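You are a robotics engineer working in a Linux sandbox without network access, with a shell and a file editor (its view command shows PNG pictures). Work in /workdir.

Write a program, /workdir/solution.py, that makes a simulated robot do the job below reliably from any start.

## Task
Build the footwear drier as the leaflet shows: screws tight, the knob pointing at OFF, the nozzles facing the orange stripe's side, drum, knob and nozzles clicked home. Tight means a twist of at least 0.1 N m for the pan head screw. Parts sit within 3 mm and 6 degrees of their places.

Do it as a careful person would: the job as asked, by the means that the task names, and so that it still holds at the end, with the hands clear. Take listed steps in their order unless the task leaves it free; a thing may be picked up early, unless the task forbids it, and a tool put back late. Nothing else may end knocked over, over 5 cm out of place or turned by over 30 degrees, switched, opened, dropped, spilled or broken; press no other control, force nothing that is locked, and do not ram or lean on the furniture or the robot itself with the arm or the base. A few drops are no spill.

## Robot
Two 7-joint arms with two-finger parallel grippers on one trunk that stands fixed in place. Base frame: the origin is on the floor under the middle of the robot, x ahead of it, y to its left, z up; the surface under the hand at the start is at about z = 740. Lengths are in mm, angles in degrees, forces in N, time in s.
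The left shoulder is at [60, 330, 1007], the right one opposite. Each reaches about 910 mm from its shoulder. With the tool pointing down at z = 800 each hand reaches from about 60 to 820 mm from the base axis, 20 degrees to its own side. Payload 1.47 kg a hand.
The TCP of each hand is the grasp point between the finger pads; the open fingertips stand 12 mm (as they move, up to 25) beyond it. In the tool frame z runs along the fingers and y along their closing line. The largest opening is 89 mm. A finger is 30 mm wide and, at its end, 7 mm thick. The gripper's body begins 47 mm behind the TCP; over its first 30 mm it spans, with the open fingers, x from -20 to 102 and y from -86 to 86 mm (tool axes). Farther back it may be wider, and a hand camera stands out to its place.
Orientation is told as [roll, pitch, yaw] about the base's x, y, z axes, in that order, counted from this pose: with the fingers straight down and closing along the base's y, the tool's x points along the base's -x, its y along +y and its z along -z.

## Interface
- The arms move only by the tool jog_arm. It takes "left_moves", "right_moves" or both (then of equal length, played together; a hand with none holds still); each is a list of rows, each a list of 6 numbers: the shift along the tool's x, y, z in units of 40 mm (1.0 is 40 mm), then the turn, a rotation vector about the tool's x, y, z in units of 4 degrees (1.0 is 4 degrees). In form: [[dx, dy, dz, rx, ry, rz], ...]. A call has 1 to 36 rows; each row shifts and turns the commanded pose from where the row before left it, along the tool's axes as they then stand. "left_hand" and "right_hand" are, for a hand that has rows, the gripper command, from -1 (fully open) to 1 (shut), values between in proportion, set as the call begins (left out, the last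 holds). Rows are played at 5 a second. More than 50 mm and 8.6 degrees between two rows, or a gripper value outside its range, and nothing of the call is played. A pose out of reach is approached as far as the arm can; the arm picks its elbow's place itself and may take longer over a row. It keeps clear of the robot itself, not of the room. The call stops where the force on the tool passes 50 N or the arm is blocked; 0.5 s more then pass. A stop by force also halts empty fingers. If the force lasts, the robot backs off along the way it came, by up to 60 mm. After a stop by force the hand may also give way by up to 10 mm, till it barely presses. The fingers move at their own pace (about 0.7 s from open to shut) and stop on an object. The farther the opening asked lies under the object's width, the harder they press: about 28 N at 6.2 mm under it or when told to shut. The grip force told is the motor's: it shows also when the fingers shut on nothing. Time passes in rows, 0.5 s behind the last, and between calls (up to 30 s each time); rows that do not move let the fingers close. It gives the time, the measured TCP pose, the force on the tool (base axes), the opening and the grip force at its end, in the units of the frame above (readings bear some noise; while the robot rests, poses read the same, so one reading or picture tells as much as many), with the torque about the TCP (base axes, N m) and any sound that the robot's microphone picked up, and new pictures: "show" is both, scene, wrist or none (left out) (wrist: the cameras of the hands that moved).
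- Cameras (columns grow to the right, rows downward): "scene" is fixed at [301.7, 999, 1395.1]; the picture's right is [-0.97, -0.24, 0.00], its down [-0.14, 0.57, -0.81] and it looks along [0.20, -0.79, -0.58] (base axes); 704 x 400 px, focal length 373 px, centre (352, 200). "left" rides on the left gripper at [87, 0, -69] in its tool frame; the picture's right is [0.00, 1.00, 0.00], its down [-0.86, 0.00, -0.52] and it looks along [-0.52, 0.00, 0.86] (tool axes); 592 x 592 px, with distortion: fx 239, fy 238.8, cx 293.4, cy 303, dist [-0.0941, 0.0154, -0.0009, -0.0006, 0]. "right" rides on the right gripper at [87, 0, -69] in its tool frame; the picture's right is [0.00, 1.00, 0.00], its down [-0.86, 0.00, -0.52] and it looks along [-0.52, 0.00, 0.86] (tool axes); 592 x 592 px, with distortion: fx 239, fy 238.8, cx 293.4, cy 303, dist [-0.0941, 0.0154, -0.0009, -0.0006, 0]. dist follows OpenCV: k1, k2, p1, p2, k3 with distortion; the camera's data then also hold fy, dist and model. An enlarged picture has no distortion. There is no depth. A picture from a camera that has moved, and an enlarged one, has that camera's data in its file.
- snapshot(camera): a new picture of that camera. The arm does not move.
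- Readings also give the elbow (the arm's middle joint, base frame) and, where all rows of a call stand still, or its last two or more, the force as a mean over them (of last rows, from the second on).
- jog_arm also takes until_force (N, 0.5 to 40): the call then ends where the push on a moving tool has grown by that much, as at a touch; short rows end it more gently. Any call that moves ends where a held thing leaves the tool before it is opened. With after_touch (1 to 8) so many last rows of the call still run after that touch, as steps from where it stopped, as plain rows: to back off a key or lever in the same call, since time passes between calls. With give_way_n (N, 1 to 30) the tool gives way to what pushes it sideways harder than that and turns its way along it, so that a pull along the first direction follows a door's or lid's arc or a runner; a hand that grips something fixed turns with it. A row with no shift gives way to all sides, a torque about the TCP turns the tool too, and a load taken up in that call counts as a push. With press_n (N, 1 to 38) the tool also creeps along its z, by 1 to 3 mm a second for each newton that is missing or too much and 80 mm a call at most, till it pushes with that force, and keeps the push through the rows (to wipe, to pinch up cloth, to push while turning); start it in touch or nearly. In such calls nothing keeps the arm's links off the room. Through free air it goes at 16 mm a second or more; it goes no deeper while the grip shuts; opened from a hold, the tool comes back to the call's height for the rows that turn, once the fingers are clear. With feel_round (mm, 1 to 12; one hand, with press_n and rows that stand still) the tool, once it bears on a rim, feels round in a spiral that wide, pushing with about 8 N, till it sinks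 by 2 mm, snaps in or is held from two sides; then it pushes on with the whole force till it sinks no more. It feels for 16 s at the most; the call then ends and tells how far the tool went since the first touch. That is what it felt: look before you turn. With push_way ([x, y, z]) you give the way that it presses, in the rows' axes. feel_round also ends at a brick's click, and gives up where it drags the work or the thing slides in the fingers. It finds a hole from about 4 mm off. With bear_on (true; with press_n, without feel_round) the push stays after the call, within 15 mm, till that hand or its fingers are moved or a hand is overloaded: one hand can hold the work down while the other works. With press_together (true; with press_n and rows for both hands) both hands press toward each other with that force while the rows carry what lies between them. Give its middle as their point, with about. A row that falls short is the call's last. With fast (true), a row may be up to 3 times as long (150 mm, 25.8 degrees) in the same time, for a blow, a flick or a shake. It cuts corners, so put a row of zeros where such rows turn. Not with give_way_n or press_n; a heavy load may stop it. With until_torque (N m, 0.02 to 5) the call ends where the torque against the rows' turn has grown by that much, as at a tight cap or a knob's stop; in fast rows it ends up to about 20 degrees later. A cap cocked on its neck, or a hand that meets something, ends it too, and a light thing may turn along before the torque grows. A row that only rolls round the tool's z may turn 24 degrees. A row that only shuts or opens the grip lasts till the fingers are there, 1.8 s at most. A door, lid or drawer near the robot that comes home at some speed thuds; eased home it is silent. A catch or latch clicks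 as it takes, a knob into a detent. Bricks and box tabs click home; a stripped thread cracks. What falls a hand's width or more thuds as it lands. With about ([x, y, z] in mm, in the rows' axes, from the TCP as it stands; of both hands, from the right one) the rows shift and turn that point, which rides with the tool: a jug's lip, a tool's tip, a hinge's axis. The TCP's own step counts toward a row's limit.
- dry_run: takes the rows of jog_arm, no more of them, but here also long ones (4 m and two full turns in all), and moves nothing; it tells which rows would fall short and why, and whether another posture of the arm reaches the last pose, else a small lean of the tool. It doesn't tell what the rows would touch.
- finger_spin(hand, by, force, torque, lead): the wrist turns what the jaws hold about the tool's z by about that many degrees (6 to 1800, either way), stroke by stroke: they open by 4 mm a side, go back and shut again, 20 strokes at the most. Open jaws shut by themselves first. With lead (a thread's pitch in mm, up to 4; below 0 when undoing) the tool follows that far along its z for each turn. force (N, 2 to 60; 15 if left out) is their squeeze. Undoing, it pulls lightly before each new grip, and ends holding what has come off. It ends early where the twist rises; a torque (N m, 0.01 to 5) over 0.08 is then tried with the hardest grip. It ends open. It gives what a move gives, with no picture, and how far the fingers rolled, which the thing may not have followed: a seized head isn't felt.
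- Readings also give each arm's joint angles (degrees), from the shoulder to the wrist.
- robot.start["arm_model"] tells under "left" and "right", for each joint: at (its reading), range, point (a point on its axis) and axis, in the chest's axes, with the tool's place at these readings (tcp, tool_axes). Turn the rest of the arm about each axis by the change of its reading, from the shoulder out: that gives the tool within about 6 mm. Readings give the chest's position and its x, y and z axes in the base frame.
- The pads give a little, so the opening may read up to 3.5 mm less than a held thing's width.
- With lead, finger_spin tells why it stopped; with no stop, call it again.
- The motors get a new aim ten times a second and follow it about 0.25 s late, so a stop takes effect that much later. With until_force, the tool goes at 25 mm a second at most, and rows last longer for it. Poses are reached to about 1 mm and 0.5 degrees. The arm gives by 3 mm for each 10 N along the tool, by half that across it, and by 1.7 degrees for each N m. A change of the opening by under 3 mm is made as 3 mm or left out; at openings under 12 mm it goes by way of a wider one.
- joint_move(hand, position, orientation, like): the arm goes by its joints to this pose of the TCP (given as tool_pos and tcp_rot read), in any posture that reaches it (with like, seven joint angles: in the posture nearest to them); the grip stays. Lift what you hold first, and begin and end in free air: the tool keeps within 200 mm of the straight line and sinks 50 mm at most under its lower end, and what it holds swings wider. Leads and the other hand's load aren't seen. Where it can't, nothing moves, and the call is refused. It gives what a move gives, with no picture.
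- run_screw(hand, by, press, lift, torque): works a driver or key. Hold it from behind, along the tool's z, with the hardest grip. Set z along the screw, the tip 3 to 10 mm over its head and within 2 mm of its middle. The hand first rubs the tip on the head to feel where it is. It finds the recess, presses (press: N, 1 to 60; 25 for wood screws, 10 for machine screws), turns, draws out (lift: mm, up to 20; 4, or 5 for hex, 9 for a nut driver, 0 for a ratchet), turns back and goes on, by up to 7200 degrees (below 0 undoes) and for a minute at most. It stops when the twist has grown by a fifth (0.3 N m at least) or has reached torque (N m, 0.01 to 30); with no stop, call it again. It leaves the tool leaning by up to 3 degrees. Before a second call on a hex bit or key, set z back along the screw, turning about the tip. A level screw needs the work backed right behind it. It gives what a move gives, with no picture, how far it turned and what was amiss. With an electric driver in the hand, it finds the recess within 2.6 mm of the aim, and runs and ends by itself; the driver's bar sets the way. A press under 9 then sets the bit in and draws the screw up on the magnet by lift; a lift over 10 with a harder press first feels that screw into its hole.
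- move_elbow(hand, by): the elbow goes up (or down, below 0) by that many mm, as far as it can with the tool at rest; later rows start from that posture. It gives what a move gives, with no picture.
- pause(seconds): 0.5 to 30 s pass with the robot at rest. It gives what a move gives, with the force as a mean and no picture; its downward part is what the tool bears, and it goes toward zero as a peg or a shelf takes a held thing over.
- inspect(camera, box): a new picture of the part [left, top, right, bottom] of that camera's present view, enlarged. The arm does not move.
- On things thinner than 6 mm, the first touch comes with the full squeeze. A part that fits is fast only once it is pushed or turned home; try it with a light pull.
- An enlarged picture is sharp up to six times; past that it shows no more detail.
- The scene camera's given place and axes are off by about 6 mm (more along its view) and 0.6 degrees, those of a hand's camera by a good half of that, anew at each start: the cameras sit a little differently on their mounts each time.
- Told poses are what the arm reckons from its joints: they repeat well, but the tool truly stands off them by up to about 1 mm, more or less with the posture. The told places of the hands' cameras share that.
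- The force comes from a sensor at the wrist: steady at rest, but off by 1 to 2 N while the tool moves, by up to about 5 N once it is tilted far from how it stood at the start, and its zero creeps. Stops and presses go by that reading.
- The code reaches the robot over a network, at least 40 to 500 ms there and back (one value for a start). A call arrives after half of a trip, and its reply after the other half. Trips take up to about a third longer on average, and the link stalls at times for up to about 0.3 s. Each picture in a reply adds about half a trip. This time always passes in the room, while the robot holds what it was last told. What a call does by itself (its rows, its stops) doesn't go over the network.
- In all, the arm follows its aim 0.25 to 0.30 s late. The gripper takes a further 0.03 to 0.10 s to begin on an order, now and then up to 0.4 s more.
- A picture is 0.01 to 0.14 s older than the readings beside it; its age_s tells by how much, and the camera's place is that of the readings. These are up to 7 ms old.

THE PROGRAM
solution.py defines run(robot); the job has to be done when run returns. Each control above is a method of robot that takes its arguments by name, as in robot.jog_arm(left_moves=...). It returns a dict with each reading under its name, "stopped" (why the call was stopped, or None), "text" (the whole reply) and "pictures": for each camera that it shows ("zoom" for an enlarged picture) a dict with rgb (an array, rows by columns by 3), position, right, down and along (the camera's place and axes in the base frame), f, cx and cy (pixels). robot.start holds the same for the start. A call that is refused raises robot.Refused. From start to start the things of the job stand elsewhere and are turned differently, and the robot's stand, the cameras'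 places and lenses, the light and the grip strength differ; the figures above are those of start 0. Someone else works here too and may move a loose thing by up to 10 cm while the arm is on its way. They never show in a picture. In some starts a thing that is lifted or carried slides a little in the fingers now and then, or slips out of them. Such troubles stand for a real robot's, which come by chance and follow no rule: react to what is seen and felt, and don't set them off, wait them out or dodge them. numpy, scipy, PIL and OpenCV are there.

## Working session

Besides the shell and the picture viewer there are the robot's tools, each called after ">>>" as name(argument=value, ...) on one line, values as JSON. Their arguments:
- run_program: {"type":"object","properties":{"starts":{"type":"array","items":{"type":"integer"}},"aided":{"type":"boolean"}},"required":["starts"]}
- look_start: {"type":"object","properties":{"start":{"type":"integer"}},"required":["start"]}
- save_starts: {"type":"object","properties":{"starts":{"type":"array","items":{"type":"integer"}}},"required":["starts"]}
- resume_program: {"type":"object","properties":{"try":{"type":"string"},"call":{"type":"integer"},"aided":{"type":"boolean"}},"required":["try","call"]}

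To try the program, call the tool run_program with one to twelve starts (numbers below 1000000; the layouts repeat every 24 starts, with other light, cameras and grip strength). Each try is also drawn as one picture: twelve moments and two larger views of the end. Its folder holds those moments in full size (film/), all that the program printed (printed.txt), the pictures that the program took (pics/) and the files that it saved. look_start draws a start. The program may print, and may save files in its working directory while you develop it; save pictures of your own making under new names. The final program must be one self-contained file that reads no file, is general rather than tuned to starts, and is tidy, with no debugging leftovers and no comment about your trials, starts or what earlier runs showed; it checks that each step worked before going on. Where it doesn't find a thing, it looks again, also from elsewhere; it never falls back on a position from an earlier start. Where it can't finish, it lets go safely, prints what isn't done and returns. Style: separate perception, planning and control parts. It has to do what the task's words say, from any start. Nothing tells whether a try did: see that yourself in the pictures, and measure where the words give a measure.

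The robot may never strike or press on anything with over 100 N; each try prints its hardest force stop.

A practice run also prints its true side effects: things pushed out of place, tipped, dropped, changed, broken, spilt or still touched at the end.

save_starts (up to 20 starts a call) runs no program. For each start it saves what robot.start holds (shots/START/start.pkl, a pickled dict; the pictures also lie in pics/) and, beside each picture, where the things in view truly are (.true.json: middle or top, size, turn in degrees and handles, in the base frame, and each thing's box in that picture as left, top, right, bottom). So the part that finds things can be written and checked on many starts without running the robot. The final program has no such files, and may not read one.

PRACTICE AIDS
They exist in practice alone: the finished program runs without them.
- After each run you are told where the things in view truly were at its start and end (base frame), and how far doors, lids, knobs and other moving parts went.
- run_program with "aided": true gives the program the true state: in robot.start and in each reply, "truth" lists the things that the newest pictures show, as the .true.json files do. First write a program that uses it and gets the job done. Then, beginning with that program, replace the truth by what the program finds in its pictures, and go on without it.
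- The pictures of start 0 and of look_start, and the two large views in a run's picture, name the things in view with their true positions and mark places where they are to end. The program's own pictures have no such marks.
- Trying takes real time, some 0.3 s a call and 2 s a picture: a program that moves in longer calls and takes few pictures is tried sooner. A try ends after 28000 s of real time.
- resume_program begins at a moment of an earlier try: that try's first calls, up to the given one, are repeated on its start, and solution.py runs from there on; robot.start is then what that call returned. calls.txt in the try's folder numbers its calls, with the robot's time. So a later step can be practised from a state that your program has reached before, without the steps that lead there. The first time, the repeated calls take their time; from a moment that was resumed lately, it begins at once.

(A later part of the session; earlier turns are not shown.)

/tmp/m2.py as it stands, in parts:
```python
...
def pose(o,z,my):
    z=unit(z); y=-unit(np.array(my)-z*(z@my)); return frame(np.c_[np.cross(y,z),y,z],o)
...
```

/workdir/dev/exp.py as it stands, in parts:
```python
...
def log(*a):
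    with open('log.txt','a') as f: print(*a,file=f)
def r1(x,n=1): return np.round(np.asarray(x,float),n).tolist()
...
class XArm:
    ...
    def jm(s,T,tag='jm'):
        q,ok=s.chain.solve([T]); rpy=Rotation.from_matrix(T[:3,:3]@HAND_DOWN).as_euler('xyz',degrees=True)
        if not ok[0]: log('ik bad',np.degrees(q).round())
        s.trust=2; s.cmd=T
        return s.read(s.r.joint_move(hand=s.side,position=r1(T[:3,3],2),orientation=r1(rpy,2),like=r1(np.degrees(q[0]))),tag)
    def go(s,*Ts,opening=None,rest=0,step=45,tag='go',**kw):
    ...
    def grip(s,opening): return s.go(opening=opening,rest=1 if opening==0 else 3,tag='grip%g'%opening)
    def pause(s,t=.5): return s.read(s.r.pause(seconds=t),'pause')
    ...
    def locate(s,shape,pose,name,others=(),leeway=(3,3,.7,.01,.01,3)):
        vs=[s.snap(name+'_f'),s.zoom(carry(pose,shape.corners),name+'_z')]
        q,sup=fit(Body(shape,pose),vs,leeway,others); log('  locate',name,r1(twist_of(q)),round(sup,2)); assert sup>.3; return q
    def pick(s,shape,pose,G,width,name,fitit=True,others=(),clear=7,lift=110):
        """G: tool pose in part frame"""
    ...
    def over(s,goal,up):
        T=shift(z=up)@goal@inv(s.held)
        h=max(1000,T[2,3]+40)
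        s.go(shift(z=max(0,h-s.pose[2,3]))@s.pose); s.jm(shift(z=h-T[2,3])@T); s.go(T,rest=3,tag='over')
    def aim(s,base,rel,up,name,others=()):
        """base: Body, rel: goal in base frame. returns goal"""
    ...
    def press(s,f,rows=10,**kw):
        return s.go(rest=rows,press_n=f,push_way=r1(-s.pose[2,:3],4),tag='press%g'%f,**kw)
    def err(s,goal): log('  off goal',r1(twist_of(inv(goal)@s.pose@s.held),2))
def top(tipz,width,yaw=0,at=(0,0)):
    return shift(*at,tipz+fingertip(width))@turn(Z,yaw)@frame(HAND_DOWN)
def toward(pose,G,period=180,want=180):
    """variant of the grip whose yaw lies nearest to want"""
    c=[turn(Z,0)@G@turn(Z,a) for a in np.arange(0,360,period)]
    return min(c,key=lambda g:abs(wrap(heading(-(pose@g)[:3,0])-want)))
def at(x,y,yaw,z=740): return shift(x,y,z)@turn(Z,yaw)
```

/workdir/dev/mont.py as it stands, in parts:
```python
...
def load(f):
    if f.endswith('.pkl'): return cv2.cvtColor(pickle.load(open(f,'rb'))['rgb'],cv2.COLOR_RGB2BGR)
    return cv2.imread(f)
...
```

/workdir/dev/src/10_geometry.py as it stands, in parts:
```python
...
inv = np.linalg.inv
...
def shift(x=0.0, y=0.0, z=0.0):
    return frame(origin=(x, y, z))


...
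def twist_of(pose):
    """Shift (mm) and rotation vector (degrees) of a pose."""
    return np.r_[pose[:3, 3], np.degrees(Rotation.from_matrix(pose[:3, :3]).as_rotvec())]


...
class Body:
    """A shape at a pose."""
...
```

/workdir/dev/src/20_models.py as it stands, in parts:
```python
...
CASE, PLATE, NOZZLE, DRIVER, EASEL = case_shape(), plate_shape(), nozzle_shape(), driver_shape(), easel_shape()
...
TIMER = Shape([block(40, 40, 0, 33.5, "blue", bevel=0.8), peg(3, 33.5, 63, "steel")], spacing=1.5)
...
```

```bash
cd /workdir && cat dev/src/20_models.py && cat dev/src/30_fit.py
```

```text
# ---- The shapes. Each has its origin under its middle; the drier's front (the orange stripe) is toward -y. ----

TABLE = 740.0                                   # height of the table top
FLOOR, LEDGE = 8.0, 52.0                        # heights of the case's floor and of the posts that bear the plate
SOCKETS = [(x, y) for y in (50, -50) for x in (-70, 70)]
SCREW_HOLES = [(-96, 0), (96, 0)]


def tube(outer, inner, low, high, colour, at=(0, 0)):
    return Solid(lathe((outer, low), (outer, high), at=at), colour, lathe((inner, low - 1), (inner, high + 1), at=at))


def block(length, width, low, high, colour, at=(0, 0), bevel=0.0):
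    top = [(length - 2 * bevel, width - 2 * bevel, high)] if bevel else []
    return Solid(slab((length, width, low), (length, width, high - bevel), *top, at=at), colour)


def peg(radius, low, high, colour, at=(0, 0), bevel=0.0):
    top = [(radius - bevel, high)] if bevel else []
    return Solid(lathe((radius, low), (radius, high - bevel), *top, at=at), colour)


def case_shape():
    pockets = [(23.2, 51.2, 22, (-58, 0)), (23.2, 51.2, 22, (58, 0)), (41.2, 41.2, 17, (0, -48)),
               (71.2, 9.2, 22.5, (0, 60))]
    solids = [Solid(slab((220, 170, 0), (220, 170, 59)), "dark", slab((212, 162, FLOOR), (212, 162, 60))),
              tube(22, 18.6, FLOOR, 15.5, "dark", (0, 12))]
    lines = [slab((214.5, 164.5, 59)), lathe((19.8, 15.5), at=(0, 12))]
    for length, width, top, at in pockets:
        solids.append(Solid(slab((length + 6, width + 6, FLOOR), (length + 6, width + 6, top), at=at), "dark",
                            slab((length, width, 0), (length, width, 60), at=at)))
        lines.append(slab((length + 2.4, width + 2.4, top), at=at))
    for at in SCREW_HOLES:
        solids.append(tube(7.5, 3.2, FLOOR, LEDGE, "dark", at))
        lines.append(lathe((3.2, LEDGE), at=at))
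    solids += [block(9, 9, FLOOR, LEDGE, "dark", (x, y)) for x in (-101.5, 101.5) for y in (-76.5, 76.5)]
    return Shape(solids, lines)


def plate_shape():
    solids = [block(211, 161, 0, 6, "pale"), tube(19, 15.6, 6, 14.7, "pale", (0, 45))]
    lines = [lathe((16.8, 14.7), at=(0, 45)), lathe((5, 6), at=(0, -48)), lathe((3, 6), at=(0, -25))]
    for at in SOCKETS:
        solids.append(tube(18.5, 13.4, 6, 30, "pale", at))
        lines.append(lathe((14.8, 30), at=at))
    return Shape(solids, lines + [lathe((3.5, 6), at=at) for at in SCREW_HOLES])


def pipe_shape(length, colour):
    wall = Solid(lathe((12, 0), (13, 1), (13, length - 1), (12, length)), colour, lathe((10, -1), (10, length + 1)))
    return Shape([wall], [lathe((10, 0)), lathe((10, length))])


SPOUT = shift(z=28) @ turn(X, 79)


def nozzle_shape():
    shoulder = [(10.4 + 6.1 * np.cos(a), 38.6 + 6.1 * np.sin(a)) for a in np.radians([0, 20, 40, 60, 75])]
    cap = Solid(lathe((16.5, 0), *shoulder, (7.4, 45.8), (1, 46.2)), "orange", lathe((13.4, -1), (13.4, 14)))
    spout = Solid(carry(SPOUT, lathe((12.5, 0), (13.4, 34.5))), "orange", carry(SPOUT, lathe((11, 24), (11, 36))))
    return Shape([cap, spout], [lathe((16.5, 13.8)), lathe((13.9, 0)), carry(SPOUT, lathe((11, 34.5)))], 1.5)


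def driver_shape():
    """The screwdriver stands on its tip."""
    return Shape([Solid(lathe((0.8, 0), (3, 4), (3, 102)), "steel"),
                  Solid(lathe((6, 102), (11.5, 105), (13.5, 110), (13, 126)), "yellow"),
                  Solid(lathe((13, 126), (15.5, 140), (16.8, 155), (16.8, 188.5)), "dark"),
                  Solid(lathe((16.8, 188.5), (16.6, 196), (14.5, 201), (9, 204), (3, 205)), "yellow")])


def easel_shape():
    board = np.array([(x + back, y, z) for x, z in ((0, 0), (152, 272)) for y in (-212, 212) for back in (0, 4)])
    return Shape([Solid(board, "pale")], spacing=5.0)


def hand_shape(opening):
    """The gripper with its camera and wrist, in the tool's frame."""
    half, tip = opening / 2, fingertip(opening)
    elbow = np.interp(opening, (0, 89), (59, 87)), np.interp(opening, (0, 89), (-42, -70))

    def box(xs, ys, zs):
        return np.array(list(itertools.product(xs, ys, zs)), float)

    finger = [box((-16, 16), (half, half + 7), (tip - 40, tip)),
              box((-8.5, 8.5), (half + 7, half + 14.5), (tip - 40, tip - 7)),
              box((-15, 15), (half + 1, half + 18), (tip - 51, tip - 38)),
              np.array([(x, y, z) for x in (-10, 10) for y, z in (
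                  (half + 3, tip - 45), (half + 18, tip - 39), (half + 34, tip - 58), elbow, (elbow[0], -90), (15, -75))])]
    body = [np.vstack([box((-22, 22), (-52, 52), (-47,)), box((-38, 38), (-52, 52), (-85, -160))]),
            box((-55, -30), (-17, 17), (-118, -80)),
            np.vstack([box((92, 107), (-15, 15), (-95, -62)), box((30, 80), (-15, 15), (-150, -95))]),
            lathe((52, -160), (52, -290), sides=8)]
    return Shape([Solid(corners) for corners in (*finger, *(part * (1, -1, 1) for part in finger), *body)], spacing=10)


def fingertip(opening):
    """How far the fingertips stand beyond the TCP."""
    return np.sqrt(55 ** 2 - (opening / 2 - 8.9) ** 2) - 30


CASE, PLATE, NOZZLE, DRIVER, EASEL = case_shape(), plate_shape(), nozzle_shape(), driver_shape(), easel_shape()
LONG_PIPE, SHORT_PIPE = pipe_shape(160, "dark"), pipe_shape(100, "pale")
MOTOR = Shape([peg(18, 0, 21, "steel", bevel=1), peg(2, 21, 31, "steel")], spacing=1.5)
DRUM = Shape([Solid(lathe((26, 0), (26, 17)), "yellow", lathe((21, 2.7), (21, 18))), peg(7, 2.7, 17, "yellow")],
             [lathe((21, 17))], 1.5)
HEATER = Shape([block(22, 6.5, 0, 40, "red", (0, y)) for y in (-21.75, 21.75)] + [Solid(slab((22, 37, 0), (22, 37, 39)), "steel", sharp=False)],
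               spacing=1.5)
FILTER = Shape([block(70, 8, 0, 41, "green", bevel=1)], spacing=1.5)
TIMER = Shape([block(40, 40, 0, 33.5, "blue", bevel=0.8), peg(3, 33.5, 63, "steel")], spacing=1.5)
POD = Shape([peg(15, 0, 24, "purple", bevel=2)], spacing=1.5)
KNOB = Shape([peg(15.9, 0, 12, "dark"), peg(15, 12, 16.7, "dark", bevel=1.3)], [slab((3.5, 13, 17), at=(0, 7))], 1.0)
SCREW = Shape([Solid(lathe((2.2, 0), (2.8, 0.7), (2.8, 16)), "steel"), peg(5.5, 16, 20, "steel", bevel=1)], spacing=0.7)
JIG = Shape([block(95, 110, 0, 11.5, "wood"), block(38, 80, 11.5, 19.7, "wood", (-28.5, -10)),
             Solid(slab((34, 33.5, 11.5), (34, 33.5, 84.5), at=(28, 33)), "wood", lathe((4, 11.5), (4, 86), at=(28, 33)))])
RACK = Shape([block(250, 60, 0, 10, "wood")] + [peg(9, 10, 32, "wood", (x, 0), 2) for x in (-96, -32, 32, 96)])
# ======================================================================================================
# PERCEPTION
# ======================================================================================================

class View:
    """A picture with its camera. The mount is the camera's offset from its told pose; screens hide things."""

    def __init__(self, picture, mount=np.eye(4), screens=()):
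        self.rgb = np.ascontiguousarray(picture["rgb"], np.uint8)
        left, _, right = np.linalg.svd(np.c_[picture["right"], picture["down"], picture["along"]])
        self.told = frame(left @ right, picture["position"])
        self.pose = self.told @ mount
        self.focal = np.array([picture["f"], picture.get("fy", picture["f"])], float)
        self.middle = np.array([picture["cx"], picture["cy"]], float)
        self.lens = np.array(picture.get("dist", np.zeros(5)), float)
        self.size = np.array(self.rgb.shape[1::-1])
        self.screens = list(screens)
        self.labels = None

    @property
    def eye(self):
        return self.pose[:3, 3]

    def depth(self, points):
        return (points - self.eye) @ self.pose[:3, 2]

    def project(self, points):
        local = (points - self.eye) @ self.pose[:3, :3]
        flat = local[..., :2] / np.maximum(local[..., 2:], 1e-3)
        if self.lens.any():
            flat = np.clip(flat, -4, 4)
            k1, k2, p1, p2, k3 = self.lens
            x, y = flat[..., 0], flat[..., 1]
            r2 = x * x + y * y
            radial = 1 + r2 * (k1 + r2 * (k2 + r2 * k3))
            flat = np.stack([x * radial + 2 * p1 * x * y + p2 * (r2 + 2 * x * x),
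                             y * radial + p1 * (r2 + 2 * y * y) + 2 * p2 * x * y], -1)
        return flat * self.focal + self.middle

    def rays(self, pixels):
        flat = (np.asarray(pixels, float).reshape(-1, 1, 2) - self.middle) / self.focal
        flat = cv2.undistortPoints(flat, np.eye(3), self.lens).reshape(-1, 2)
        return np.c_[flat, np.ones(len(flat))] @ self.pose[:3, :3].T

    def on_level(self, pixels, height):
        """Where the pixels' rays meet a level plane (far away for rays that never do)."""
        rays = self.rays(pixels)
        return self.eye + rays * ((height - self.eye[2]) / np.minimum(rays[:, 2], -1e-3))[:, None]

    def frames(self, points, border=3):
        pixels = self.project(points)
        return ((pixels > border) & (pixels < self.size - 1 - border)).all(-1) & (self.depth(points) > 20)

    def sees(self, points, bodies=()):
        """Which points lie in the picture and are hidden neither by the bodies nor by the hands."""
        seen = self.frames(points)
        for body in (*self.screens, *bodies):
            if seen.any():
                seen[seen] = ~body.hides(self.eye, points[seen])
        return seen


class EdgeProbe:
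    """The picture's contrast across each visible edge point of a body, within reach (mm) of that point."""

    SAMPLES = 20
    MOST_POINTS = 900

    def __init__(self, body, view, others, reach):
        points, directions = body.shape.outline(carry(inv(body.pose), view.eye))
        seen = np.flatnonzero(view.frames(carry(body.pose, points)))
        seen = seen[::1 + len(seen) // (2 * self.MOST_POINTS)]
        seen = seen[view.sees(carry(body.pose, points[seen]), [body, *others])]
        world, ways = carry(body.pose, points[seen]), directions[seen] @ body.pose[:3, :3].T
        scale = view.focal[0] / np.maximum(view.depth(world), 1)
        along = view.project(world + 0.1 * ways) - view.project(world)
        usable = norm(along, axis=1) > 0.03 * scale
        self.view, self.points, self.scale = view, points[seen][usable], scale[usable]
        self.pixels, along = view.project(world[usable]), unit(along[usable])
        self.across = along[:, ::-1] * (1, -1)
        self.step = np.maximum(0.7, reach * self.scale / self.SAMPLES)
        self.contrast = self._contrast(along) if len(self.points) else np.zeros((0, 2 * self.SAMPLES + 1))
        c = self.contrast
        self.peaks = np.zeros_like(c)
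        self.peaks[:, 1:-1] = ((c[:, 1:-1] > c[:, :-2]) & (c[:, 1:-1] >= c[:, 2:])) * c[:, 1:-1] ** 2 / (
            c[:, 1:-1] ** 2 + 6.0 ** 2)
        ticks = np.arange(-self.SAMPLES, self.SAMPLES + 1.0) + np.zeros_like(c)
        ticks[:, 1:-1] += np.clip((c[:, :-2] - c[:, 2:]) / np.minimum(
            2 * (c[:, :-2] - 2 * c[:, 1:-1] + c[:, 2:]), -1e-6), -0.5, 0.5)
        self.places = ticks * (self.step / self.scale)[:, None]

    def _contrast(self, along):
        image = cv2.GaussianBlur(self.view.rgb.astype(np.float32), (0, 0), max(0.6, 0.5 * np.median(self.step)))
        ticks = np.arange(-self.SAMPLES - 1, self.SAMPLES + 2)
        line = self.pixels[:, None] + (self.step[:, None] * ticks)[..., None] * self.across[:, None]
        colours = 0
        for side in (-1.5, 0, 1.5):
            at = (line + side * along[:, None]).astype(np.float32)
            colours = colours + cv2.remap(image, at[..., 0], at[..., 1], cv2.INTER_LINEAR,
                                          borderMode=cv2.BORDER_REPLICATE) / 3
        return norm(colours[:, 2:] - colours[:, :-2], axis=2) / np.sqrt(np.maximum(self.step, 1))[:, None]

    def offsets(self, pose):
        """How far (mm) each point has moved across its edge when the body stands at this pose."""
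        moved = self.view.project(carry(pose, self.points)) - self.pixels
        return (moved * self.across).sum(1) / self.scale

    def slopes(self, pose, pivot):
        """The change of the offsets with a twist of the body about the pivot."""
        world = carry(pose, self.points)
        here = self.view.project(world)
        slope = np.stack([((self.view.project(world + 0.1 * axis) - here) * self.across).sum(1)
                          for axis in np.eye(3)], 1) * 10 / self.scale[:, None]
        return np.c_[slope, np.radians(np.cross(world - pivot, slope))]

    def match(self, pose, width):
        """For each point the distance to the likeliest edge, and the trust in that edge."""
        misses = self.places - self.offsets(pose)[:, None]
        width = np.maximum(width, 0.9 / self.scale)[:, None]
        trust = self.peaks * np.exp(-0.5 * (misses / width) ** 2)
        best = np.arange(len(trust)), trust.argmax(1)
        return misses[best], trust[best]


def fit(body, views, leeway, others=(), reach=4.0, axes=np.eye(3)):
    """Moves the body so that its edges lie on those in the pictures.

    The leeway tells how far it may be off in shift and turn, along the given axes through its centre.
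    Returns the new pose and the share of the visible edges that the pictures bear out.
    """
    pivot, basis = body.centre, np.kron(np.eye(2), axes) * np.asarray(leeway, float)
    state, pose = np.zeros(6), body.pose
    for span, widths in ((reach, np.geomspace(reach / 2, 0.7, 5)), (2.0, (0.6, 0.45, 0.35, 0.3))):
        probes = [EdgeProbe(Body(body.shape, pose), view, others, span) for view in views]
        probes = [probe for probe in probes if len(probe.points)]
        if sum(len(probe.points) for probe in probes) < 12:
            return body.pose, 0.0
        slopes = np.vstack([probe.slopes(pose, pivot + basis[:3] @ state) for probe in probes]) @ basis
        for width in np.repeat(widths, 2):
            misses, trust = np.hstack([probe.match(pose, width) for probe in probes])
            weighted = slopes.T * trust / (2 * width) ** 2
            state += np.linalg.solve(weighted @ slopes + np.eye(6), weighted @ misses - state)
            pose = about(pivot, pose_of(basis @ state)) @ body.pose
    return pose, float(np.hstack([probe.match(pose, 0.35)[1] for probe in probes]).mean())


def fit_mount(body, views, mount, others=(), reach=5.0):
    """Fits a body that stands on the table and the camera's mount together. Returns both, and the support."""
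    leeway = np.array([20, 20, 1.0, 1e-3, 1e-3, 10, 4, 4, 4, 0.4, 0.4, 0.4])
    state, pose, pivot = np.r_[np.zeros(6), twist_of(mount)] / leeway, body.pose, body.centre
    for span, widths in ((reach, np.geomspace(reach / 2, 1, 4)), (3.0, (1, 0.7, 0.5)), (2.0, (0.5, 0.4, 0.3))):
        probes = [EdgeProbe(Body(body.shape, pose), view, others, span) for view in views]
        probes = [probe for probe in probes if len(probe.points)]
        slopes = np.vstack([np.c_[probe.slopes(pose, pivot), -probe.slopes(pose, probe.view.eye)
                                  @ np.kron(np.eye(2), probe.view.pose[:3, :3])] for probe in probes]) * leeway
        for width in np.repeat(widths, 3):
            misses, trust = np.hstack([probe.match(pose, width) for probe in probes])
            weighted = slopes.T * trust / (8 * width) ** 2
            state += np.linalg.solve(weighted @ slopes + np.eye(12), weighted @ misses - state)
            pose, mount = about(pivot, pose_of((state * leeway)[:6])) @ body.pose, pose_of((state * leeway)[6:])
            for view in views:
                view.pose = view.told @ mount
    return pose, mount, float(np.hstack([probe.match(pose, 0.4)[1] for probe in probes]).mean())
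```

```bash
cd /workdir && cat dev/src/50_kinematics.py && cat dev/exp.py && cat dev/mkexp.sh && cat /tmp/e3.py && cat dev/meas.py
```

```text
# ======================================================================================================
# PLANNING
# ======================================================================================================

HAND_DOWN = np.diag([-1.0, 1.0, -1.0])          # the tool's axes where roll, pitch and yaw read zero


class Chain:
    """The joints of one arm. Angles are in radians here."""

    EASY = np.radians([0, 0, 0, 100, 0, 70, 0])         # a posture with the elbow up
    PULL = np.array([0, 0, 0.6, 0, 0.05, 0, 0])         # how strongly each joint is drawn to it
    MARGINS = np.radians([[15, 12, 15, 30, 15, 12, 22], [-15, -12, -15, -10, -15, -12, -22]])

    def __init__(self, start, side):
        model = start["arm_model"][side]
        chest = frame(np.transpose(start["chest axes"]), start["chest position"])
        self.at = np.radians(model["at"])
        self.low, self.high = np.radians(model["range"]).T + self.MARGINS
        self.points = carry(chest, np.array(model["point"], float))
        self.axes = unit(model["axis"]) @ chest[:3, :3].T
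        self.tool = chest @ frame(np.transpose(model["tool_axes"]), model["tcp"])
        self.shoulder = self.points[0]

    def forward(self, joints):
        """For rows of joint angles: the tool's poses, and the points and axes of the joints."""
        axes, origin = np.tile(np.eye(3), (len(joints), 1, 1)), np.zeros((len(joints), 3))
        points, directions = [], []
        for point, axis, angle in zip(self.points, self.axes, (joints - self.at).T):
            points.append(axes @ point + origin)
            directions.append(axes @ axis)
            cross = np.cross(np.eye(3), axis)
            axes = axes @ (np.eye(3) + np.sin(angle)[:, None, None] * cross
                           + (1 - np.cos(angle))[:, None, None] * (cross @ cross))
            origin = points[-1] - axes @ point
        poses = np.tile(np.eye(4), (len(joints), 1, 1))
        poses[:, :3, :3], poses[:, :3, 3] = axes, origin
        return poses @ self.tool, np.stack(points, 1), np.stack(directions, 1)

    def _first_guess(self, poses):
        joints = np.tile(self.EASY, (len(poses), 1))
        wrist = poses[:, :3, 3] - 280 * poses[:, :3, 2] - self.shoulder
        joints[:, 0] = np.arctan2(wrist[:, 1], wrist[:, 0]) * np.sign(self.axes[0, 2])
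        tools, _, directions = self.forward(joints)
        tilt = np.cross(tools[:, :3, 2], poses[:, :3, 2])
        tilt = unit(tilt) * np.arccos(np.clip((tools[:, :3, 2] * poses[:, :3, 2]).sum(1), -1, 1))[:, None]
        wanted = Rotation.from_rotvec(-tilt).apply(poses[:, :3, 0])
        joints[:, 6] = np.arctan2((np.cross(tools[:, :3, 0], wanted) * directions[:, 6]).sum(1),
                                  (tools[:, :3, 0] * wanted).sum(1))
        return joints

    def solve(self, poses, joints=None, rounds=22):
        """Joint angles for each pose, and whether they reach it within the joints' ranges."""
        poses = np.asarray(poses)
        joints = self._first_guess(poses) if joints is None else np.tile(joints, (len(poses), 1))
        for count in range(rounds):
            tools, points, axes = self.forward(joints)
            spin = np.cross(tools[:, :3, :3], poses[:, :3, :3], axis=1).sum(2) / 2
            error = np.c_[(poses[:, :3, 3] - tools[:, :3, 3]) / 300, spin]
            slopes = np.concatenate([np.cross(axes, tools[:, None, :3, 3] - points) / 300, axes], 2)
            drift = self.PULL * (self.EASY - joints) * (count < rounds - 4)
            square = slopes.transpose(0, 2, 1) @ slopes + 2e-3 * np.eye(6)
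            step = (slopes @ np.linalg.solve(square, (error - (drift[:, None] @ slopes)[:, 0])[..., None]))[..., 0] + drift
            joints = joints + step / np.maximum(1, np.abs(step).max(1) / 0.4)[:, None]
        aligned = (tools[:, :3, :3] * poses[:, :3, :3]).sum((1, 2)) > 2.9
        return joints, aligned & (np.abs(error).max(1) < 3e-3) & ((joints > self.low) & (joints < self.high)).all(1)


import pickle,time
def log(*a):
    with open('log.txt','a') as f: print(*a,file=f)
def r1(x,n=1): return np.round(np.asarray(x,float),n).tolist()
def down(x,y,z,yaw=180): return shift(x,y,z)@turn(Z,yaw)@frame(HAND_DOWN)
class XArm:
    def __init__(s,robot,side):
        s.r,s.side=robot,side; s.trust=0; s.read(robot.start)
        s.chain=Chain(robot.start,side) if 'arm_model' in robot.start else Chain(pickle.load(open('/workdir/shots/0/start.pkl','rb')),side)
        s.mount=np.load('/workdir/dev/mount%s.npy'%side[0].upper()); s.n=0; s.cam=None
    def read(s,r,tag=None):
        s.last=r; h=s.side
        s.pose=frame(Rotation.from_euler('xyz',r[h+'_tcp_rot'],degrees=True).as_matrix()@HAND_DOWN,r[h+'_tool_pos'])
        s.open=r[h+'_opening']; s.q=np.radians(r[h+'_joint angles']); s.f=np.array(r.get(h+'_mean force',r[h+'_wrist_force']))
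        if tag:
            extra={k:v for k,v in r.items() if not k.startswith(('left_','right_','left joints','right joints','chest','text','pictures','truth','time_s','stopped'))}
            log(f"{r['time_s']:.1f}",h[0],tag,r[h+'_tool_pos'],r[h+'_tcp_rot'],'F',r1(s.f),'T',r[h+'_ft_torque'],'o',s.open,r[h+'_grasp_force'],(r['stopped'] or '')[28:70],extra or '',[l for l in r['text'].split('\n') if ':' not in l[:55] and l[:7]!='stopped'] or '')
        return r
    def jm(s,T,tag='jm'):
        q,ok=s.chain.solve([T]); rpy=Rotation.from_matrix(T[:3,:3]@HAND_DOWN).as_euler('xyz',degrees=True)
        if not ok[0]: log('ik bad',np.degrees(q).round())
        s.trust=2; s.cmd=T
        return s.read(s.r.joint_move(hand=s.side,position=r1(T[:3,3],2),orientation=r1(rpy,2),like=r1(np.degrees(q[0]))),tag)
    def go(s,*Ts,opening=None,rest=0,step=45,tag='go',**kw):
        rows=[];at=s.cmd if s.trust else s.pose
        for T in Ts:
            d,a=gap(at,T); n=int(max(1,np.ceil(d/step),np.ceil(a/8))); prev=at
            for i in range(1,n+1):
                nx=between(at,T,i/n); t=twist_of(inv(prev)@nx); rows.append(r1(t/[40,40,40,4,4,4],5)); prev=nx
            at=T
        rows+=[[0.]*6]*rest
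        while rows:
            a={s.side+'_moves':rows[:36]}; rows=rows[36:]
            if opening is not None: a[s.side+'_hand']=float(np.clip(1-opening/44.4,-1,1))
            s.read(s.r.jog_arm(**a,**kw),tag if tag!='go' else None)
            if s.last['stopped'] and tag=='go': s.read(s.last,'go!')
            if s.last['stopped']: break
        s.trust=0 if s.last['stopped'] or 'press_n' in kw else min(s.trust+bool(Ts),5)
        s.cmd=between(at,s.pose,1/(s.trust+1)) if Ts or not s.trust else at
        return s.last
    def grip(s,opening): return s.go(opening=opening,rest=1 if opening==0 else 3,tag='grip%g'%opening)
    def pause(s,t=.5): return s.read(s.r.pause(seconds=t),'pause')
    def snap(s,name=None):
        p=s.r.snapshot(camera=s.side)['pictures'][s.side]
        if name: pickle.dump(dict(p,tool=s.pose,opening=s.open),open(name+'.pkl','wb'))
        s.cam=View(p,s.mount,s.screens()); return s.cam
    def screens(s):
        sh=hand_shape(s.open); sh.solids.pop(-2); return [Body(sh,s.pose)]
    def zoom(s,points=None,name=None,box=None):
        if box is None:
            px=s.cam.project(points); lo,hi=px.min(0)-12,px.max(0)+12; c=(lo+hi)/2; w=min(295,max((hi-lo).max()/2,50)); c=np.clip(c,w,591-w); box=[*(c-w),*(c+w)]
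        p=s.r.inspect(camera=s.side,box=[int(b) for b in box])['pictures']['zoom']
        if name: pickle.dump(dict(p,tool=s.pose,opening=s.open),open(name+'.pkl','wb'))
        return View(p,s.mount,s.cam.screens)
    def locate(s,shape,pose,name,others=(),leeway=(3,3,.7,.01,.01,3)):
        vs=[s.snap(name+'_f'),s.zoom(carry(pose,shape.corners),name+'_z')]
        q,sup=fit(Body(shape,pose),vs,leeway,others); log('  locate',name,r1(twist_of(q)),round(sup,2)); assert sup>.3; return q
    def pick(s,shape,pose,G,width,name,fitit=True,others=(),clear=7,lift=110):
        """G: tool pose in part frame"""
        T=pose@G
        s.go(shift(z=max(0,1000-s.pose[2,3]))@s.pose); s.jm(shift(z=1000-T[2,3])@T)
        s.go(shift(z=70)@T,opening=min(89,width+2*clear),rest=3)
        tn={TIMER:'clockwork timer',PLATE:'socket plate',POD:'scent pod',KNOB:'timer knob',SHORT_PIPE:'short pipe',LONG_PIPE:'long pipe'}.get(shape)
        c=[t['centre'] for t in s.r.snapshot(camera=s.side)['truth'] if t['name']==tn] if tn else []
        if c:
            d=min((np.array(x[:2])-pose[:2,3] for x in c),key=norm)
            if 5<norm(d)<110: log('moved',d); pose=shift(*d)@pose; T=pose@G; s.go(shift(z=100)@s.pose,shift(z=170)@T,shift(z=70)@T,rest=3)
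        if fitit: pose=s.locate(shape,pose,name,others); T=pose@G
        s.go(shift(z=20)@T); s.go(T,until_force=8,rest=2,tag='desc'); s.grip(0)
        s.held=inv(s.pose)@pose; s.shape=shape
        s.go(shift(z=lift)@s.pose,rest=3,tag='lift')
    def over(s,goal,up):
        T=shift(z=up)@goal@inv(s.held)
        h=max(1000,T[2,3]+40)
        s.go(shift(z=max(0,h-s.pose[2,3]))@s.pose); s.jm(shift(z=h-T[2,3])@T); s.go(T,rest=3,tag='over')
    def aim(s,base,rel,up,name,others=()):
        """base: Body, rel: goal in base frame. returns goal"""
        load=Body(s.shape,s.pose@s.held)
        vs=[s.snap(name+'_f'),s.zoom(np.vstack([carry(load.pose,s.shape.corners),carry(base.pose@rel,s.shape.corners)]),name+'_z')]
        q,sup=fit(load,vs,[1,.3,1,.01,.01,.01],axes=s.pose[:3,:3],reach=3)
        log('  held',name,r1(twist_of(inv(s.pose)@q@inv(s.held)),2),round(sup,2)); s.held=inv(s.pose)@q
        p,sup=fit(base,vs,[2,2,.7,.02,.02,1],[Body(s.shape,q),*others],reach=3)
        log('  base',name,r1(twist_of(p),2),round(sup,2)); base.pose=p
        goal=p@rel; T=shift(z=up)@goal@inv(s.held)
        s.go(T,rest=1)
        s.err(goal); return goal
    def press(s,f,rows=10,**kw):
        return s.go(rest=rows,press_n=f,push_way=r1(-s.pose[2,:3],4),tag='press%g'%f,**kw)
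    def err(s,goal): log('  off goal',r1(twist_of(inv(goal)@s.pose@s.held),2))
def top(tipz,width,yaw=0,at=(0,0)):
    return shift(*at,tipz+fingertip(width))@turn(Z,yaw)@frame(HAND_DOWN)
def toward(pose,G,period=180,want=180):
    """variant of the grip whose yaw lies nearest to want"""
    c=[turn(Z,0)@G@turn(Z,a) for a in np.arange(0,360,period)]
    return min(c,key=lambda g:abs(wrap(heading(-(pose@g)[:3,0])-want)))
def at(x,y,yaw,z=740): return shift(x,y,z)@turn(Z,yaw)
#!/bin/bash
cd /workdir; cat dev/src/10_geometry.py dev/src/20_models.py dev/src/30_fit.py dev/src/50_kinematics.py dev/exp.py $1 > solution.py; python3 -m py_compile solution.py
def run(robot):
    L=XArm(robot,'left'); C=Body(CASE,at(684.1,135.9,92.2))
    def put(shape,p,tip,w,yaw,rel,entry,name,others=(),want=180,at_=(0,0),period=180,off=(0,0)):
        G=toward(p,top(tip,w,yaw,at_),period,want)
        L.pick(shape,p,G,w,name)
        L.over(C.pose@rel,entry+10); g=L.aim(C,rel,entry+3,name+'_in',others)
        if any(off):
            L.go(shift(*off)@L.pose); L.press(5); L.err(g); L.press(10,3,feel_round=4); log(L.last['text'][-400:]);L.err(g)
        L.press(6,20); L.err(g); L.press(10,5,give_way_n=2); L.err(g); L.grip(w+8); L.go(shift(z=80)@L.pose,rest=3)
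        q=L.locate(shape,g,name+'_done',[C] if shape!=PLATE else [],(1,1,2,1,1,1)); log('  rel',r1(twist_of(inv(g)@q),2))
    put(TIMER,at(407.2,289.7,98.5),14,40,90,shift(0,-48,8),9,'timer',want=190,off=(2,2))
    put(PLATE,at(650.9,457,178.5),7.5,38,0,shift(0,0,52),20,'plate',want=180,at_=(0,45))
import sys,pickle,glob,time
for f in ('10_geometry','30_fit'): exec(open(f'/workdir/dev/src/{f}.py').read())
sys.path.insert(0,'/workdir/dev')
from mont import mont
D='/workdir/runs/009_start0/'
def V(n,mount=np.eye(4),d=None): return View(pickle.load(open((d or D)+n+'.pkl','rb')),mount)
def draw(view,bodies,others=(),scale=1,gamma=1):
    im=cv2.cvtColor(view.rgb,cv2.COLOR_RGB2BGR); im=(255*(im/255.)**gamma).astype(np.uint8); im=cv2.resize(im,None,fx=scale,fy=scale,interpolation=cv2.INTER_CUBIC)
    for b in bodies:
        p,_=b.shape.outline(carry(inv(b.pose),view.eye)); p=carry(b.pose,p); p=p[view.sees(p,[*bodies,*others])]
        for u,v in (view.project(p)+.5)*scale-.5: cv2.circle(im,(int(u*16),int(v*16)),10,(0,0,255) if im[int(v),int(u),2]<1.3*im[int(v),int(u),0] else (255,0,0),-1,cv2.LINE_AA,4)
    return im
def energy(shape,pose,views,others=(),w=.3):
    t=[EdgeProbe(Body(shape,pose),v,others,1.5).match(pose,w)[1] for v in views]
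    t=np.hstack(t); return (t-.25).sum()
def tune(build,P,names,pose,views,leeway,steps=(-1,-.5,-.25,.25,.5,1),others=(),rounds=1,w=.3):
    for r in range(rounds):
        for k in names:
            best=(energy(build(P),pose,views,others,w),P[k])
            for s in steps:
                Q=dict(P); Q[k]=P[k]+s
                best=max(best,(energy(build(Q),pose,views,others,w),Q[k]))
            P[k]=round(best[1],2)
        pose,s=fit(Body(build(P),pose),views,leeway,others,reach=2)
        print({k:P[k] for k in names},np.round(twist_of(pose),2),round(s,3),flush=True)
    return P,pose
import rect as _r
def rectv(view,o,ex,ey,xr,yr,res=3,grid=10,gamma=1):
    old=_r.proj; _r.proj=lambda pic,P:view.project(P)
    im=_r.rect({'rgb':view.rgb},o,ex,ey,xr,yr,res,grid,gamma); _r.proj=old; return im
hcat,vcat=_r.hcat,_r.vcat
def tri(obs):
    A=np.zeros((3,3));b=np.zeros(3)
    for v,uv in obs:
        d=unit(v.rays([uv])[0]); M=np.eye(3)-np.outer(d,d); A+=M; b+=M@v.eye
    p=np.linalg.solve(A,b); return np.round(p,1),[np.round(norm(v.project(p)-uv),1) for v,uv in obs]
```

View /workdir/start0/pics/000_scene.png

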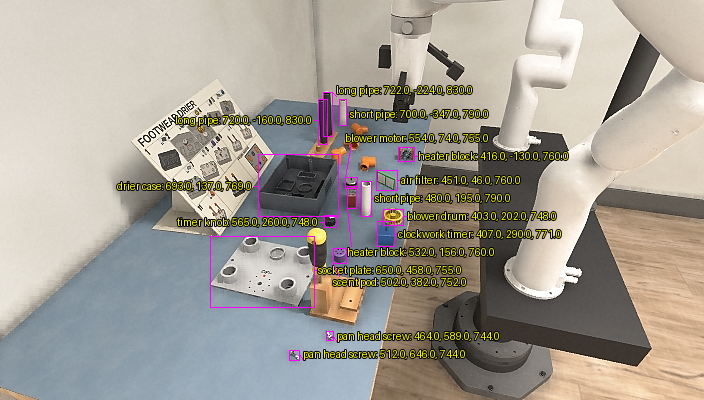

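```bash
cd /workdir && ls runs/012_start0 runs/011_start0 | head -80 && tail -5 runs/012_start0/calls.txt && python3 - <<'E'
import json,glob
seen={}
for f in glob.glob('shots/0/pics/*.true.json')+glob.glob('shots/0/*.true.json'):
    d=json.load(open(f))
    for t in (d if isinstance(d,list) else d.get('things',d)):
        seen[(t['name'],tuple(t.get('centre',t.get('top',[]))))]=t
for k,t in sorted(seen.items()): print({a:b for a,b in t.items() if a!='box'})
E
```

```text
runs/011_start0:
calls.txt
drum_done_f.pkl
drum_done_z.pkl
film
film.png
filter_done_f.pkl
filter_done_z.pkl
filter_f.pkl
filter_in_f.pkl
filter_in_z.pkl
filter_z.pkl
h1_done_f.pkl
h1_done_z.pkl
h1_f.pkl
h1_in_f.pkl
h1_in_z.pkl
h1_z.pkl
h2_done_f.pkl
h2_done_z.pkl
h2_f.pkl
h2_in_f.pkl
h2_in_z.pkl
h2_z.pkl
log.txt
pics
printed.txt
solution.py
timer_f.pkl
timer_z.pkl

runs/012_start0:
calls.txt
film
film.png
log.txt
pics
printed.txt
solution.py
timer_f.pkl
timer_z.pkl
282 370.4 s jog_arm
283 372.3 s jog_arm
284 373.6 s jog_arm
285 375.4 s jog_arm
286 376.7 s jog_arm
{'name': 'air filter', 'centre': [451.0, 46.0, 760.0], 'size': [70.0, 8.0, 41.0], 'yaw': -29.0, 'tilt': 0, 'foot_top_z': [740.0, 781.0]}
{'name': 'blower drum', 'centre': [403.0, 202.0, 748.0], 'size': [52.0, 52.0, 17.0], 'yaw': -160.0, 'tilt': 0, 'foot_top_z': [740.0, 757.0]}
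{'name': 'blower motor', 'centre': [554.0, 74.0, 755.0], 'size': [36.0, 36.0, 31.0], 'yaw': -84.0, 'tilt': 0, 'foot_top_z': [740.0, 771.0]}
{'name': 'clockwork timer', 'centre': [407.0, 290.0, 771.0], 'size': [40.0, 40.0, 63.0], 'yaw': 99.0, 'tilt': 0, 'foot_top_z': [740.0, 803.0]}
{'name': 'drier case', 'centre': [693.0, 137.0, 769.0], 'size': [220.0, 170.0, 59.0], 'yaw': 93.0, 'tilt': 0, 'foot_top_z': [740.0, 799.0]}
{'name': 'heater block', 'centre': [416.0, -130.0, 760.0], 'size': [22.0, 50.0, 40.0], 'yaw': -77.0, 'tilt': 0, 'foot_top_z': [740.0, 780.0]}
{'name': 'heater block', 'centre': [532.0, 156.0, 760.0], 'size': [22.0, 50.0, 40.0], 'yaw': 17.0, 'tilt': 0, 'foot_top_z': [740.0, 780.0]}
{'name': 'long pipe', 'centre': [720.0, -160.0, 830.0], 'size': [26.0, 26.0, 160.0], 'yaw': -88.0, 'tilt': 0, 'foot_top_z': [750.0, 910.0]}
{'name': 'long pipe', 'centre': [722.0, -224.0, 830.0], 'size': [26.0, 26.0, 160.0], 'yaw': -88.0, 'tilt': 0, 'foot_top_z': [750.0, 910.0]}
{'name': 'pan head screw', 'centre': [464.0, 589.0, 744.0], 'size': [11.0, 11.0, 20.0], 'yaw': -103.0, 'tilt': 79, 'foot_top_z': [736.0, 752.0]}
{'name': 'pan head screw', 'centre': [512.0, 646.0, 744.0], 'size': [11.0, 11.0, 20.0], 'yaw': 103.0, 'tilt': 79, 'foot_top_z': [736.0, 752.0]}
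{'name': 'scent pod', 'centre': [502.0, 382.0, 752.0], 'size': [30.0, 30.0, 24.0], 'yaw': -112.0, 'tilt': 0, 'foot_top_z': [740.0, 764.0]}
{'name': 'short pipe', 'centre': [480.0, 195.0, 790.0], 'size': [26.0, 26.0, 100.0], 'yaw': 31.0, 'tilt': 0, 'foot_top_z': [740.0, 840.0]}
{'name': 'short pipe', 'centre': [700.0, -347.0, 790.0], 'size': [26.0, 26.0, 100.0], 'yaw': 9.0, 'tilt': 0, 'foot_top_z': [740.0, 840.0]}
{'name': 'socket plate', 'centre': [650.0, 458.0, 755.0], 'size': [211.0, 161.0, 30.0], 'yaw': 179.0, 'tilt': 0, 'foot_top_z': [740.0, 770.0]}
{'name': 'timer knob', 'centre': [565.0, 260.0, 748.0], 'size': [32.0, 32.0, 17.0], 'yaw': 122.0, 'tilt': 0, 'foot_top_z': [740.0, 757.0]}
```

```bash
cd /workdir && tail -12 runs/012_start0/log.txt | cut -c1-220; sed -n 270,286p runs/012_start0/calls.txt; cat runs/011_start0/log.txt | tail -22 | cut -c1-200; sed -n 205,220p runs/011_start0/calls.txt
```

```text
[-0.2, 0.0, 0.0]n1: [0.5, 0.1, -0.2] [0.5, -0.0, -0.2]
[-0.2, 0.0, 0.0]n1: [0.7, -0.0, -0.2] [0.7, 0.1, -0.3]
[8.2, 20.9, -0.0]n2: [-0.4, 0.0, 0.0] [-0.3, 0.0, 0.0]
[27.3, -13.3, 0.0]n2: [0.3, -0.4, -0.4] [0.3, -0.4, -0.3]
[18.1, 1.9, -0.0]n2: [-0.3, -0.1, 0.1] [-0.4, -0.1, 0.1]
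[-18.4, -9.2, 0.0]n2: [0.1, -0.2, 0.3] [0.2, -0.3, 0.3]
366.6 l jm [505.5, 272.5, 1000.3] [0.2, 0.1, -171.2] F [-0.3, 0.1, -0.6] T [-0.01, -0.05, 0.0] o 78.4 0.1   
  locate timer [504.4, 273.6, 740.2, 0.0, -0.0, 98.6] 0.04
372.3 l desc [504.7, 274.3, 778.4] [0.1, -0.1, -171.4] F [-0.2, 0.2, -0.2] T [-0.03, -0.05, 0.0] o 54.5 0.0   
373.6 l grip0 [504.8, 274.2, 778.5] [0.1, -0.1, -171.4] F [-0.2, 0.2, -0.2] T [-0.02, -0.05, 0.0] o 0.0 22.6   
375.4 l lift [503.9, 273.2, 888.0] [0.0, 0.2, -171.4] F [-0.5, 0.3, -0.1] T [-0.04, -0.05, -0.01] o 0.0 22.8   
ik bad [[ 16.  65.   0.  11.   0. 103.  18.]]
270 354.7 s pause
271 356.3 s jog_arm
272 357.7 s pause
273 359.4 s jog_arm
274 360.8 s pause
275 362.4 s jog_arm
276 363.8 s pause
277 364.9 s jog_arm
278 366.6 s joint_move
279 368.7 s jog_arm
280 368.9 s snapshot
281 369.1 s inspect
282 370.4 s jog_arm
283 372.3 s jog_arm
284 373.6 s jog_arm
285 375.4 s jog_arm
286 376.7 s jog_arm
253.8 l desc [451.0, 45.9, 778.1] [0.2, 0.1, -118.8] F [0.1, -0.1, -0.3] T [0.01, -0.02, 0.0] o 84.0 0.0   ["left joints allow a turn about the tool's z of: [310.0, -120.0]"]
255.4 l grip0 [451.0, 45.8, 778.4] [0.2, 0.1, -118.8] F [-0.0, -0.1, -0.1] T [0.05, -0.02, 0.0] o 69.6 27.5   ["left joints allow a turn about the tool's z of: [310.0, -120.0]"]
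257.3 l lift [451.4, 45.8, 888.9] [0.0, 0.1, -118.8] F [-0.2, 0.1, -0.1] T [-0.01, 0.0, -0.01] o 69.6 28.0   ["left joints allow a turn about the tool's z of: [270.0, -80.0]"]
ik bad [[  19.   25.   -0.   79.   -0.   77. -158.]]
264.4 l jm [624.1, 133.2, 1000.2] [0.2, 0.0, 2.4] F [0.2, 0.4, -0.5] T [-0.03, 0.0, -0.01] o 69.6 28.2   
266.7 l over [623.0, 133.1, 809.1] [0.0, 0.2, 2.4] F [0.0, -0.1, -0.7] T [-0.01, -0.07, 0.0] o 69.6 28.1   ["left joints allow a turn about the tool's z of: [50.0, -360.0]"]
  held filter_in [-0.55, -0.52, 0.47, 0.22, -1.21, 0.25] 0.74
  base filter_in [684.17, 135.47, 739.33, -0.09, 0.14, 91.95] 0.48
  off goal [0.67, 0.56, 17.42, 0.45, 0.09, 0.4]
272.2 l press6 [624.4, 133.6, 796.4] [0.2, 1.4, 2.9] F [0.3, 0.1, 2.3] T [0.08, 0.0, -0.01] o 69.6 27.6   ["left joints allow a turn about the tool's z of: [40.0, -360.0]"]
  off goal [0.45, -1.0, 11.02, 0.05, 0.08, 0.3]
273.9 l press12 [624.4, 133.2, 786.4] [0.2, 1.4, 2.9] F [-0.0, -0.1, 4.5] T [0.29, -0.05, 0.07] o 69.6 27.8   ["left joints allow a turn about the tool's z of: [40.0, -360.0]"]
  off goal [0.07, -0.99, 1.02, 0.05, 0.08, 0.3]
275.8 l grip78 [624.5, 133.2, 786.5] [0.2, 1.3, 2.9] F [-0.1, -0.3, 0.0] T [0.06, -0.03, 0.0] o 78.4 0.1   ["left joints allow a turn about the tool's z of: [40.0, -360.0]"]
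  locate filter_done [624.8, 133.4, 749.4, -0.1, -0.4, 92.4] 0.78
  rel [-0.12, -0.63, 2.03, -0.34, -0.31, 0.47]
283.7 l jm [406.8, 290.0, 999.8] [0.2, 0.1, -171.3] F [-0.7, -0.2, -0.1] T [0.03, -0.09, -0.01] o 78.4 0.0   
  locate timer [405.1, 289.7, 740.1, 0.0, 0.0, 89.5] 0.17
289.2 l desc [405.0, 289.6, 776.0] [-0.2, 0.0, 179.7] F [0.0, -0.2, -0.4] T [0.05, -0.01, 0.01] o 54.5 0.1   ["left joints allow a turn about the tool's z of: [180.0, -160.0]"]
290.5 l grip0 [405.1, 289.6, 776.2] [-0.2, 0.0, 179.7] F [-0.0, -0.3, -0.4] T [0.04, 0.01, 0.0] o 0.0 22.7   ["left joints allow a turn about the tool's z of: [180.0, -160.0]"]
292.4 l lift [405.0, 289.8, 886.5] [-0.1, 0.2, 179.7] F [-0.4, -0.1, -0.0] T [0.02, -0.01, -0.01] o 0.0 22.8   ["left joints allow a turn about the tool's z of: [230.0, -220.0]"]
ik bad [[ 16.  65.   0.  11.  -0. 103.  18.]]
205 268.3 s jog_arm
206 269.4 s jog_arm
207 270.5 s jog_arm
208 272.2 s jog_arm
209 273.9 s jog_arm
210 275.8 s jog_arm
211 277.4 s jog_arm
212 277.6 s snapshot
213 277.9 s inspect
214 279.4 s jog_arm
215 283.7 s joint_move
216 285.8 s jog_arm
217 285.9 s snapshot
218 286.2 s inspect
219 287.4 s jog_arm
220 289.2 s jog_arm
```

View /workdir/start0/pics/000_right.png

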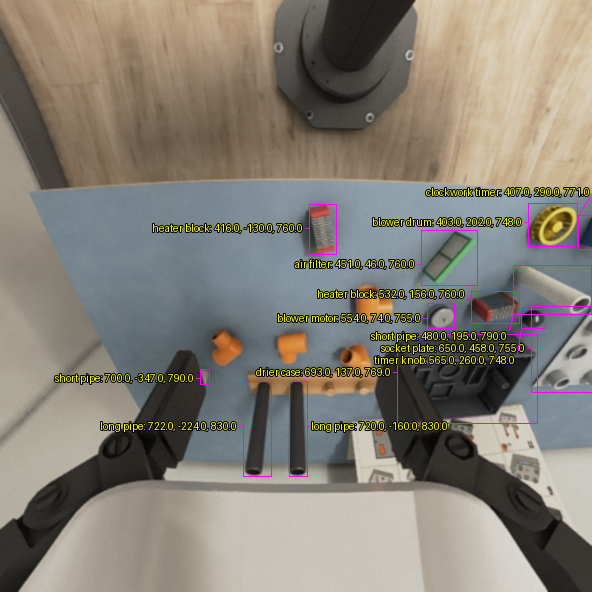

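```bash
cd /workdir && cat > /tmp/e4.py <<'E'
def run(robot):
    L=XArm(robot,'left'); C=Body(CASE,at(684.2,135.5,92.0))
    G=toward(C.pose,top(40,4,0,(58,83)),180,180); T=C.pose@G
    L.go(shift(z=900-L.pose[2,3])@L.pose); L.jm(shift(z=900-T[2,3])@T); L.go(shift(z=40)@T,opening=20,rest=3); L.go(T,until_force=8,rest=2,tag='desc'); L.grip(0)
    h=inv(L.pose)@C.pose; new=at(600,128,90)
    L.go(shift(z=3)@L.pose,shift(z=3)@new@inv(h),new@inv(h),step=15,rest=2,tag='drag'); L.grip(20); L.go(shift(z=110)@L.pose,rest=3)
    C.pose=L.locate(CASE,new,'case')
    def put(shape,p,tip,w,yaw,rel,entry,name,others=(),want=180,at_=(0,0),period=180,off=(0,0)):
        G=toward(p,top(tip,w,yaw,at_),period,want)
        L.pick(shape,p,G,w,name)
        L.over(C.pose@rel,entry+10); g=L.aim(C,rel,entry+3,name+'_in',others)
        if any(off):
            L.go(shift(*off)@L.pose); L.press(5); L.err(g); L.press(10,3,feel_round=4); log(L.last['text'][-400:]);L.err(g)
        L.press(6,20); L.err(g); L.press(10,5,give_way_n=2); L.err(g); L.grip(w+8); L.go(shift(z=80)@L.pose,rest=3)
        q=L.locate(shape,g,name+'_done',[C] if shape!=PLATE else [],(1,1,2,1,1,1)); log('  rel',r1(twist_of(inv(g)@q),2))
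        L.pause()
    put(TIMER,at(407.2,289.7,98.5),14,40,90,shift(0,-48,8),9,'timer',want=190,off=(2,2))
    put(PLATE,at(650.9,457,178.5),7.5,38,0,shift(0,0,52),20,'plate',want=180,at_=(0,45))
E
dev/mkexp.sh /tmp/e4.py
```

```text
(no output)
```

>>> resume_program(try="011_start0", call=214, aided=true)

```text
start 0: the program ran to its end; ended at 369 s after 60 calls; force stops 1, the hardest at 50 N; side effects: none; picture: runs/015_start0/film.png
truly, at the start (base frame, mm): drier case middle [693.0, 137.0, 769.0], turned 93.0 degrees; blower motor middle [554.0, 74.0, 755.0], turned -84.0 degrees; clockwork timer middle [407.0, 290.0, 771.0], turned 99.0 degrees; air filter middle [451.0, 46.0, 760.0], turned -29.0 degrees; heater block middle [532.0, 156.0, 760.0], turned 17.0 degrees; heater block middle [416.0, -130.0, 760.0], turned -77.0 degrees; socket plate middle [650.0, 458.0, 755.0], turned 179.0 degrees; scent pod middle [502.0, 382.0, 752.0], turned -112.0 degrees; long pipe middle [722.0, -224.0, 830.0], turned -88.0 degrees; long pipe middle [720.0, -160.0, 830.0], turned -88.0 degrees; short pipe middle [700.0, -347.0, 790.0], turned 9.0 degrees; short pipe middle [480.0, 195.0, 790.0], turned 31.0 degrees; blower drum middle [403.0, 202.0, 748.0], turned -160.0 degrees; pan head screw middle [512.0, 646.0, 744.0], turned 103.0 degrees; pan head screw middle [464.0, 589.0, 744.0], turned -103.0 degrees; timer knob middle [565.0, 260.0, 748.0], turned 122.0 degrees
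truly, at the end (base frame, mm): drier case middle [601.0, 129.0, 769.0], turned 91.0 degrees; clockwork timer middle [649.0, 130.0, 779.0], turned 91.0 degrees; socket plate middle [601.0, 129.0, 807.0], turned 91.0 degrees; scent pod middle [502.0, 382.0, 752.0], turned -112.0 degrees; long pipe middle [722.0, -224.0, 830.0], turned -88.0 degrees; long pipe middle [720.0, -160.0, 830.0], turned -88.0 degrees; short pipe middle [427.0, 169.0, 753.0], turned 116.0 degrees; pan head screw middle [512.0, 646.0, 744.0], turned 103.0 degrees; pan head screw middle [464.0, 589.0, 744.0], turned -103.0 degrees; timer knob middle [565.0, 260.0, 748.0], turned 122.0 degrees; air nozzle middle [529.0, -44.0, 755.0], turned 73.0 degrees; air nozzle middle [634.0, -59.0, 764.0], turned -37.0 degrees; air nozzle middle [617.0, -169.0, 755.0], turned -16.0 degrees; pipe stand middle [719.0, -128.0, 756.0], turned -88.0 degrees; drier leaflet middle [937.0, 185.0, 873.0], turned -85.0 degrees; cross screwdriver middle [495.0, 529.0, 854.0], turned -95.0 degrees
```

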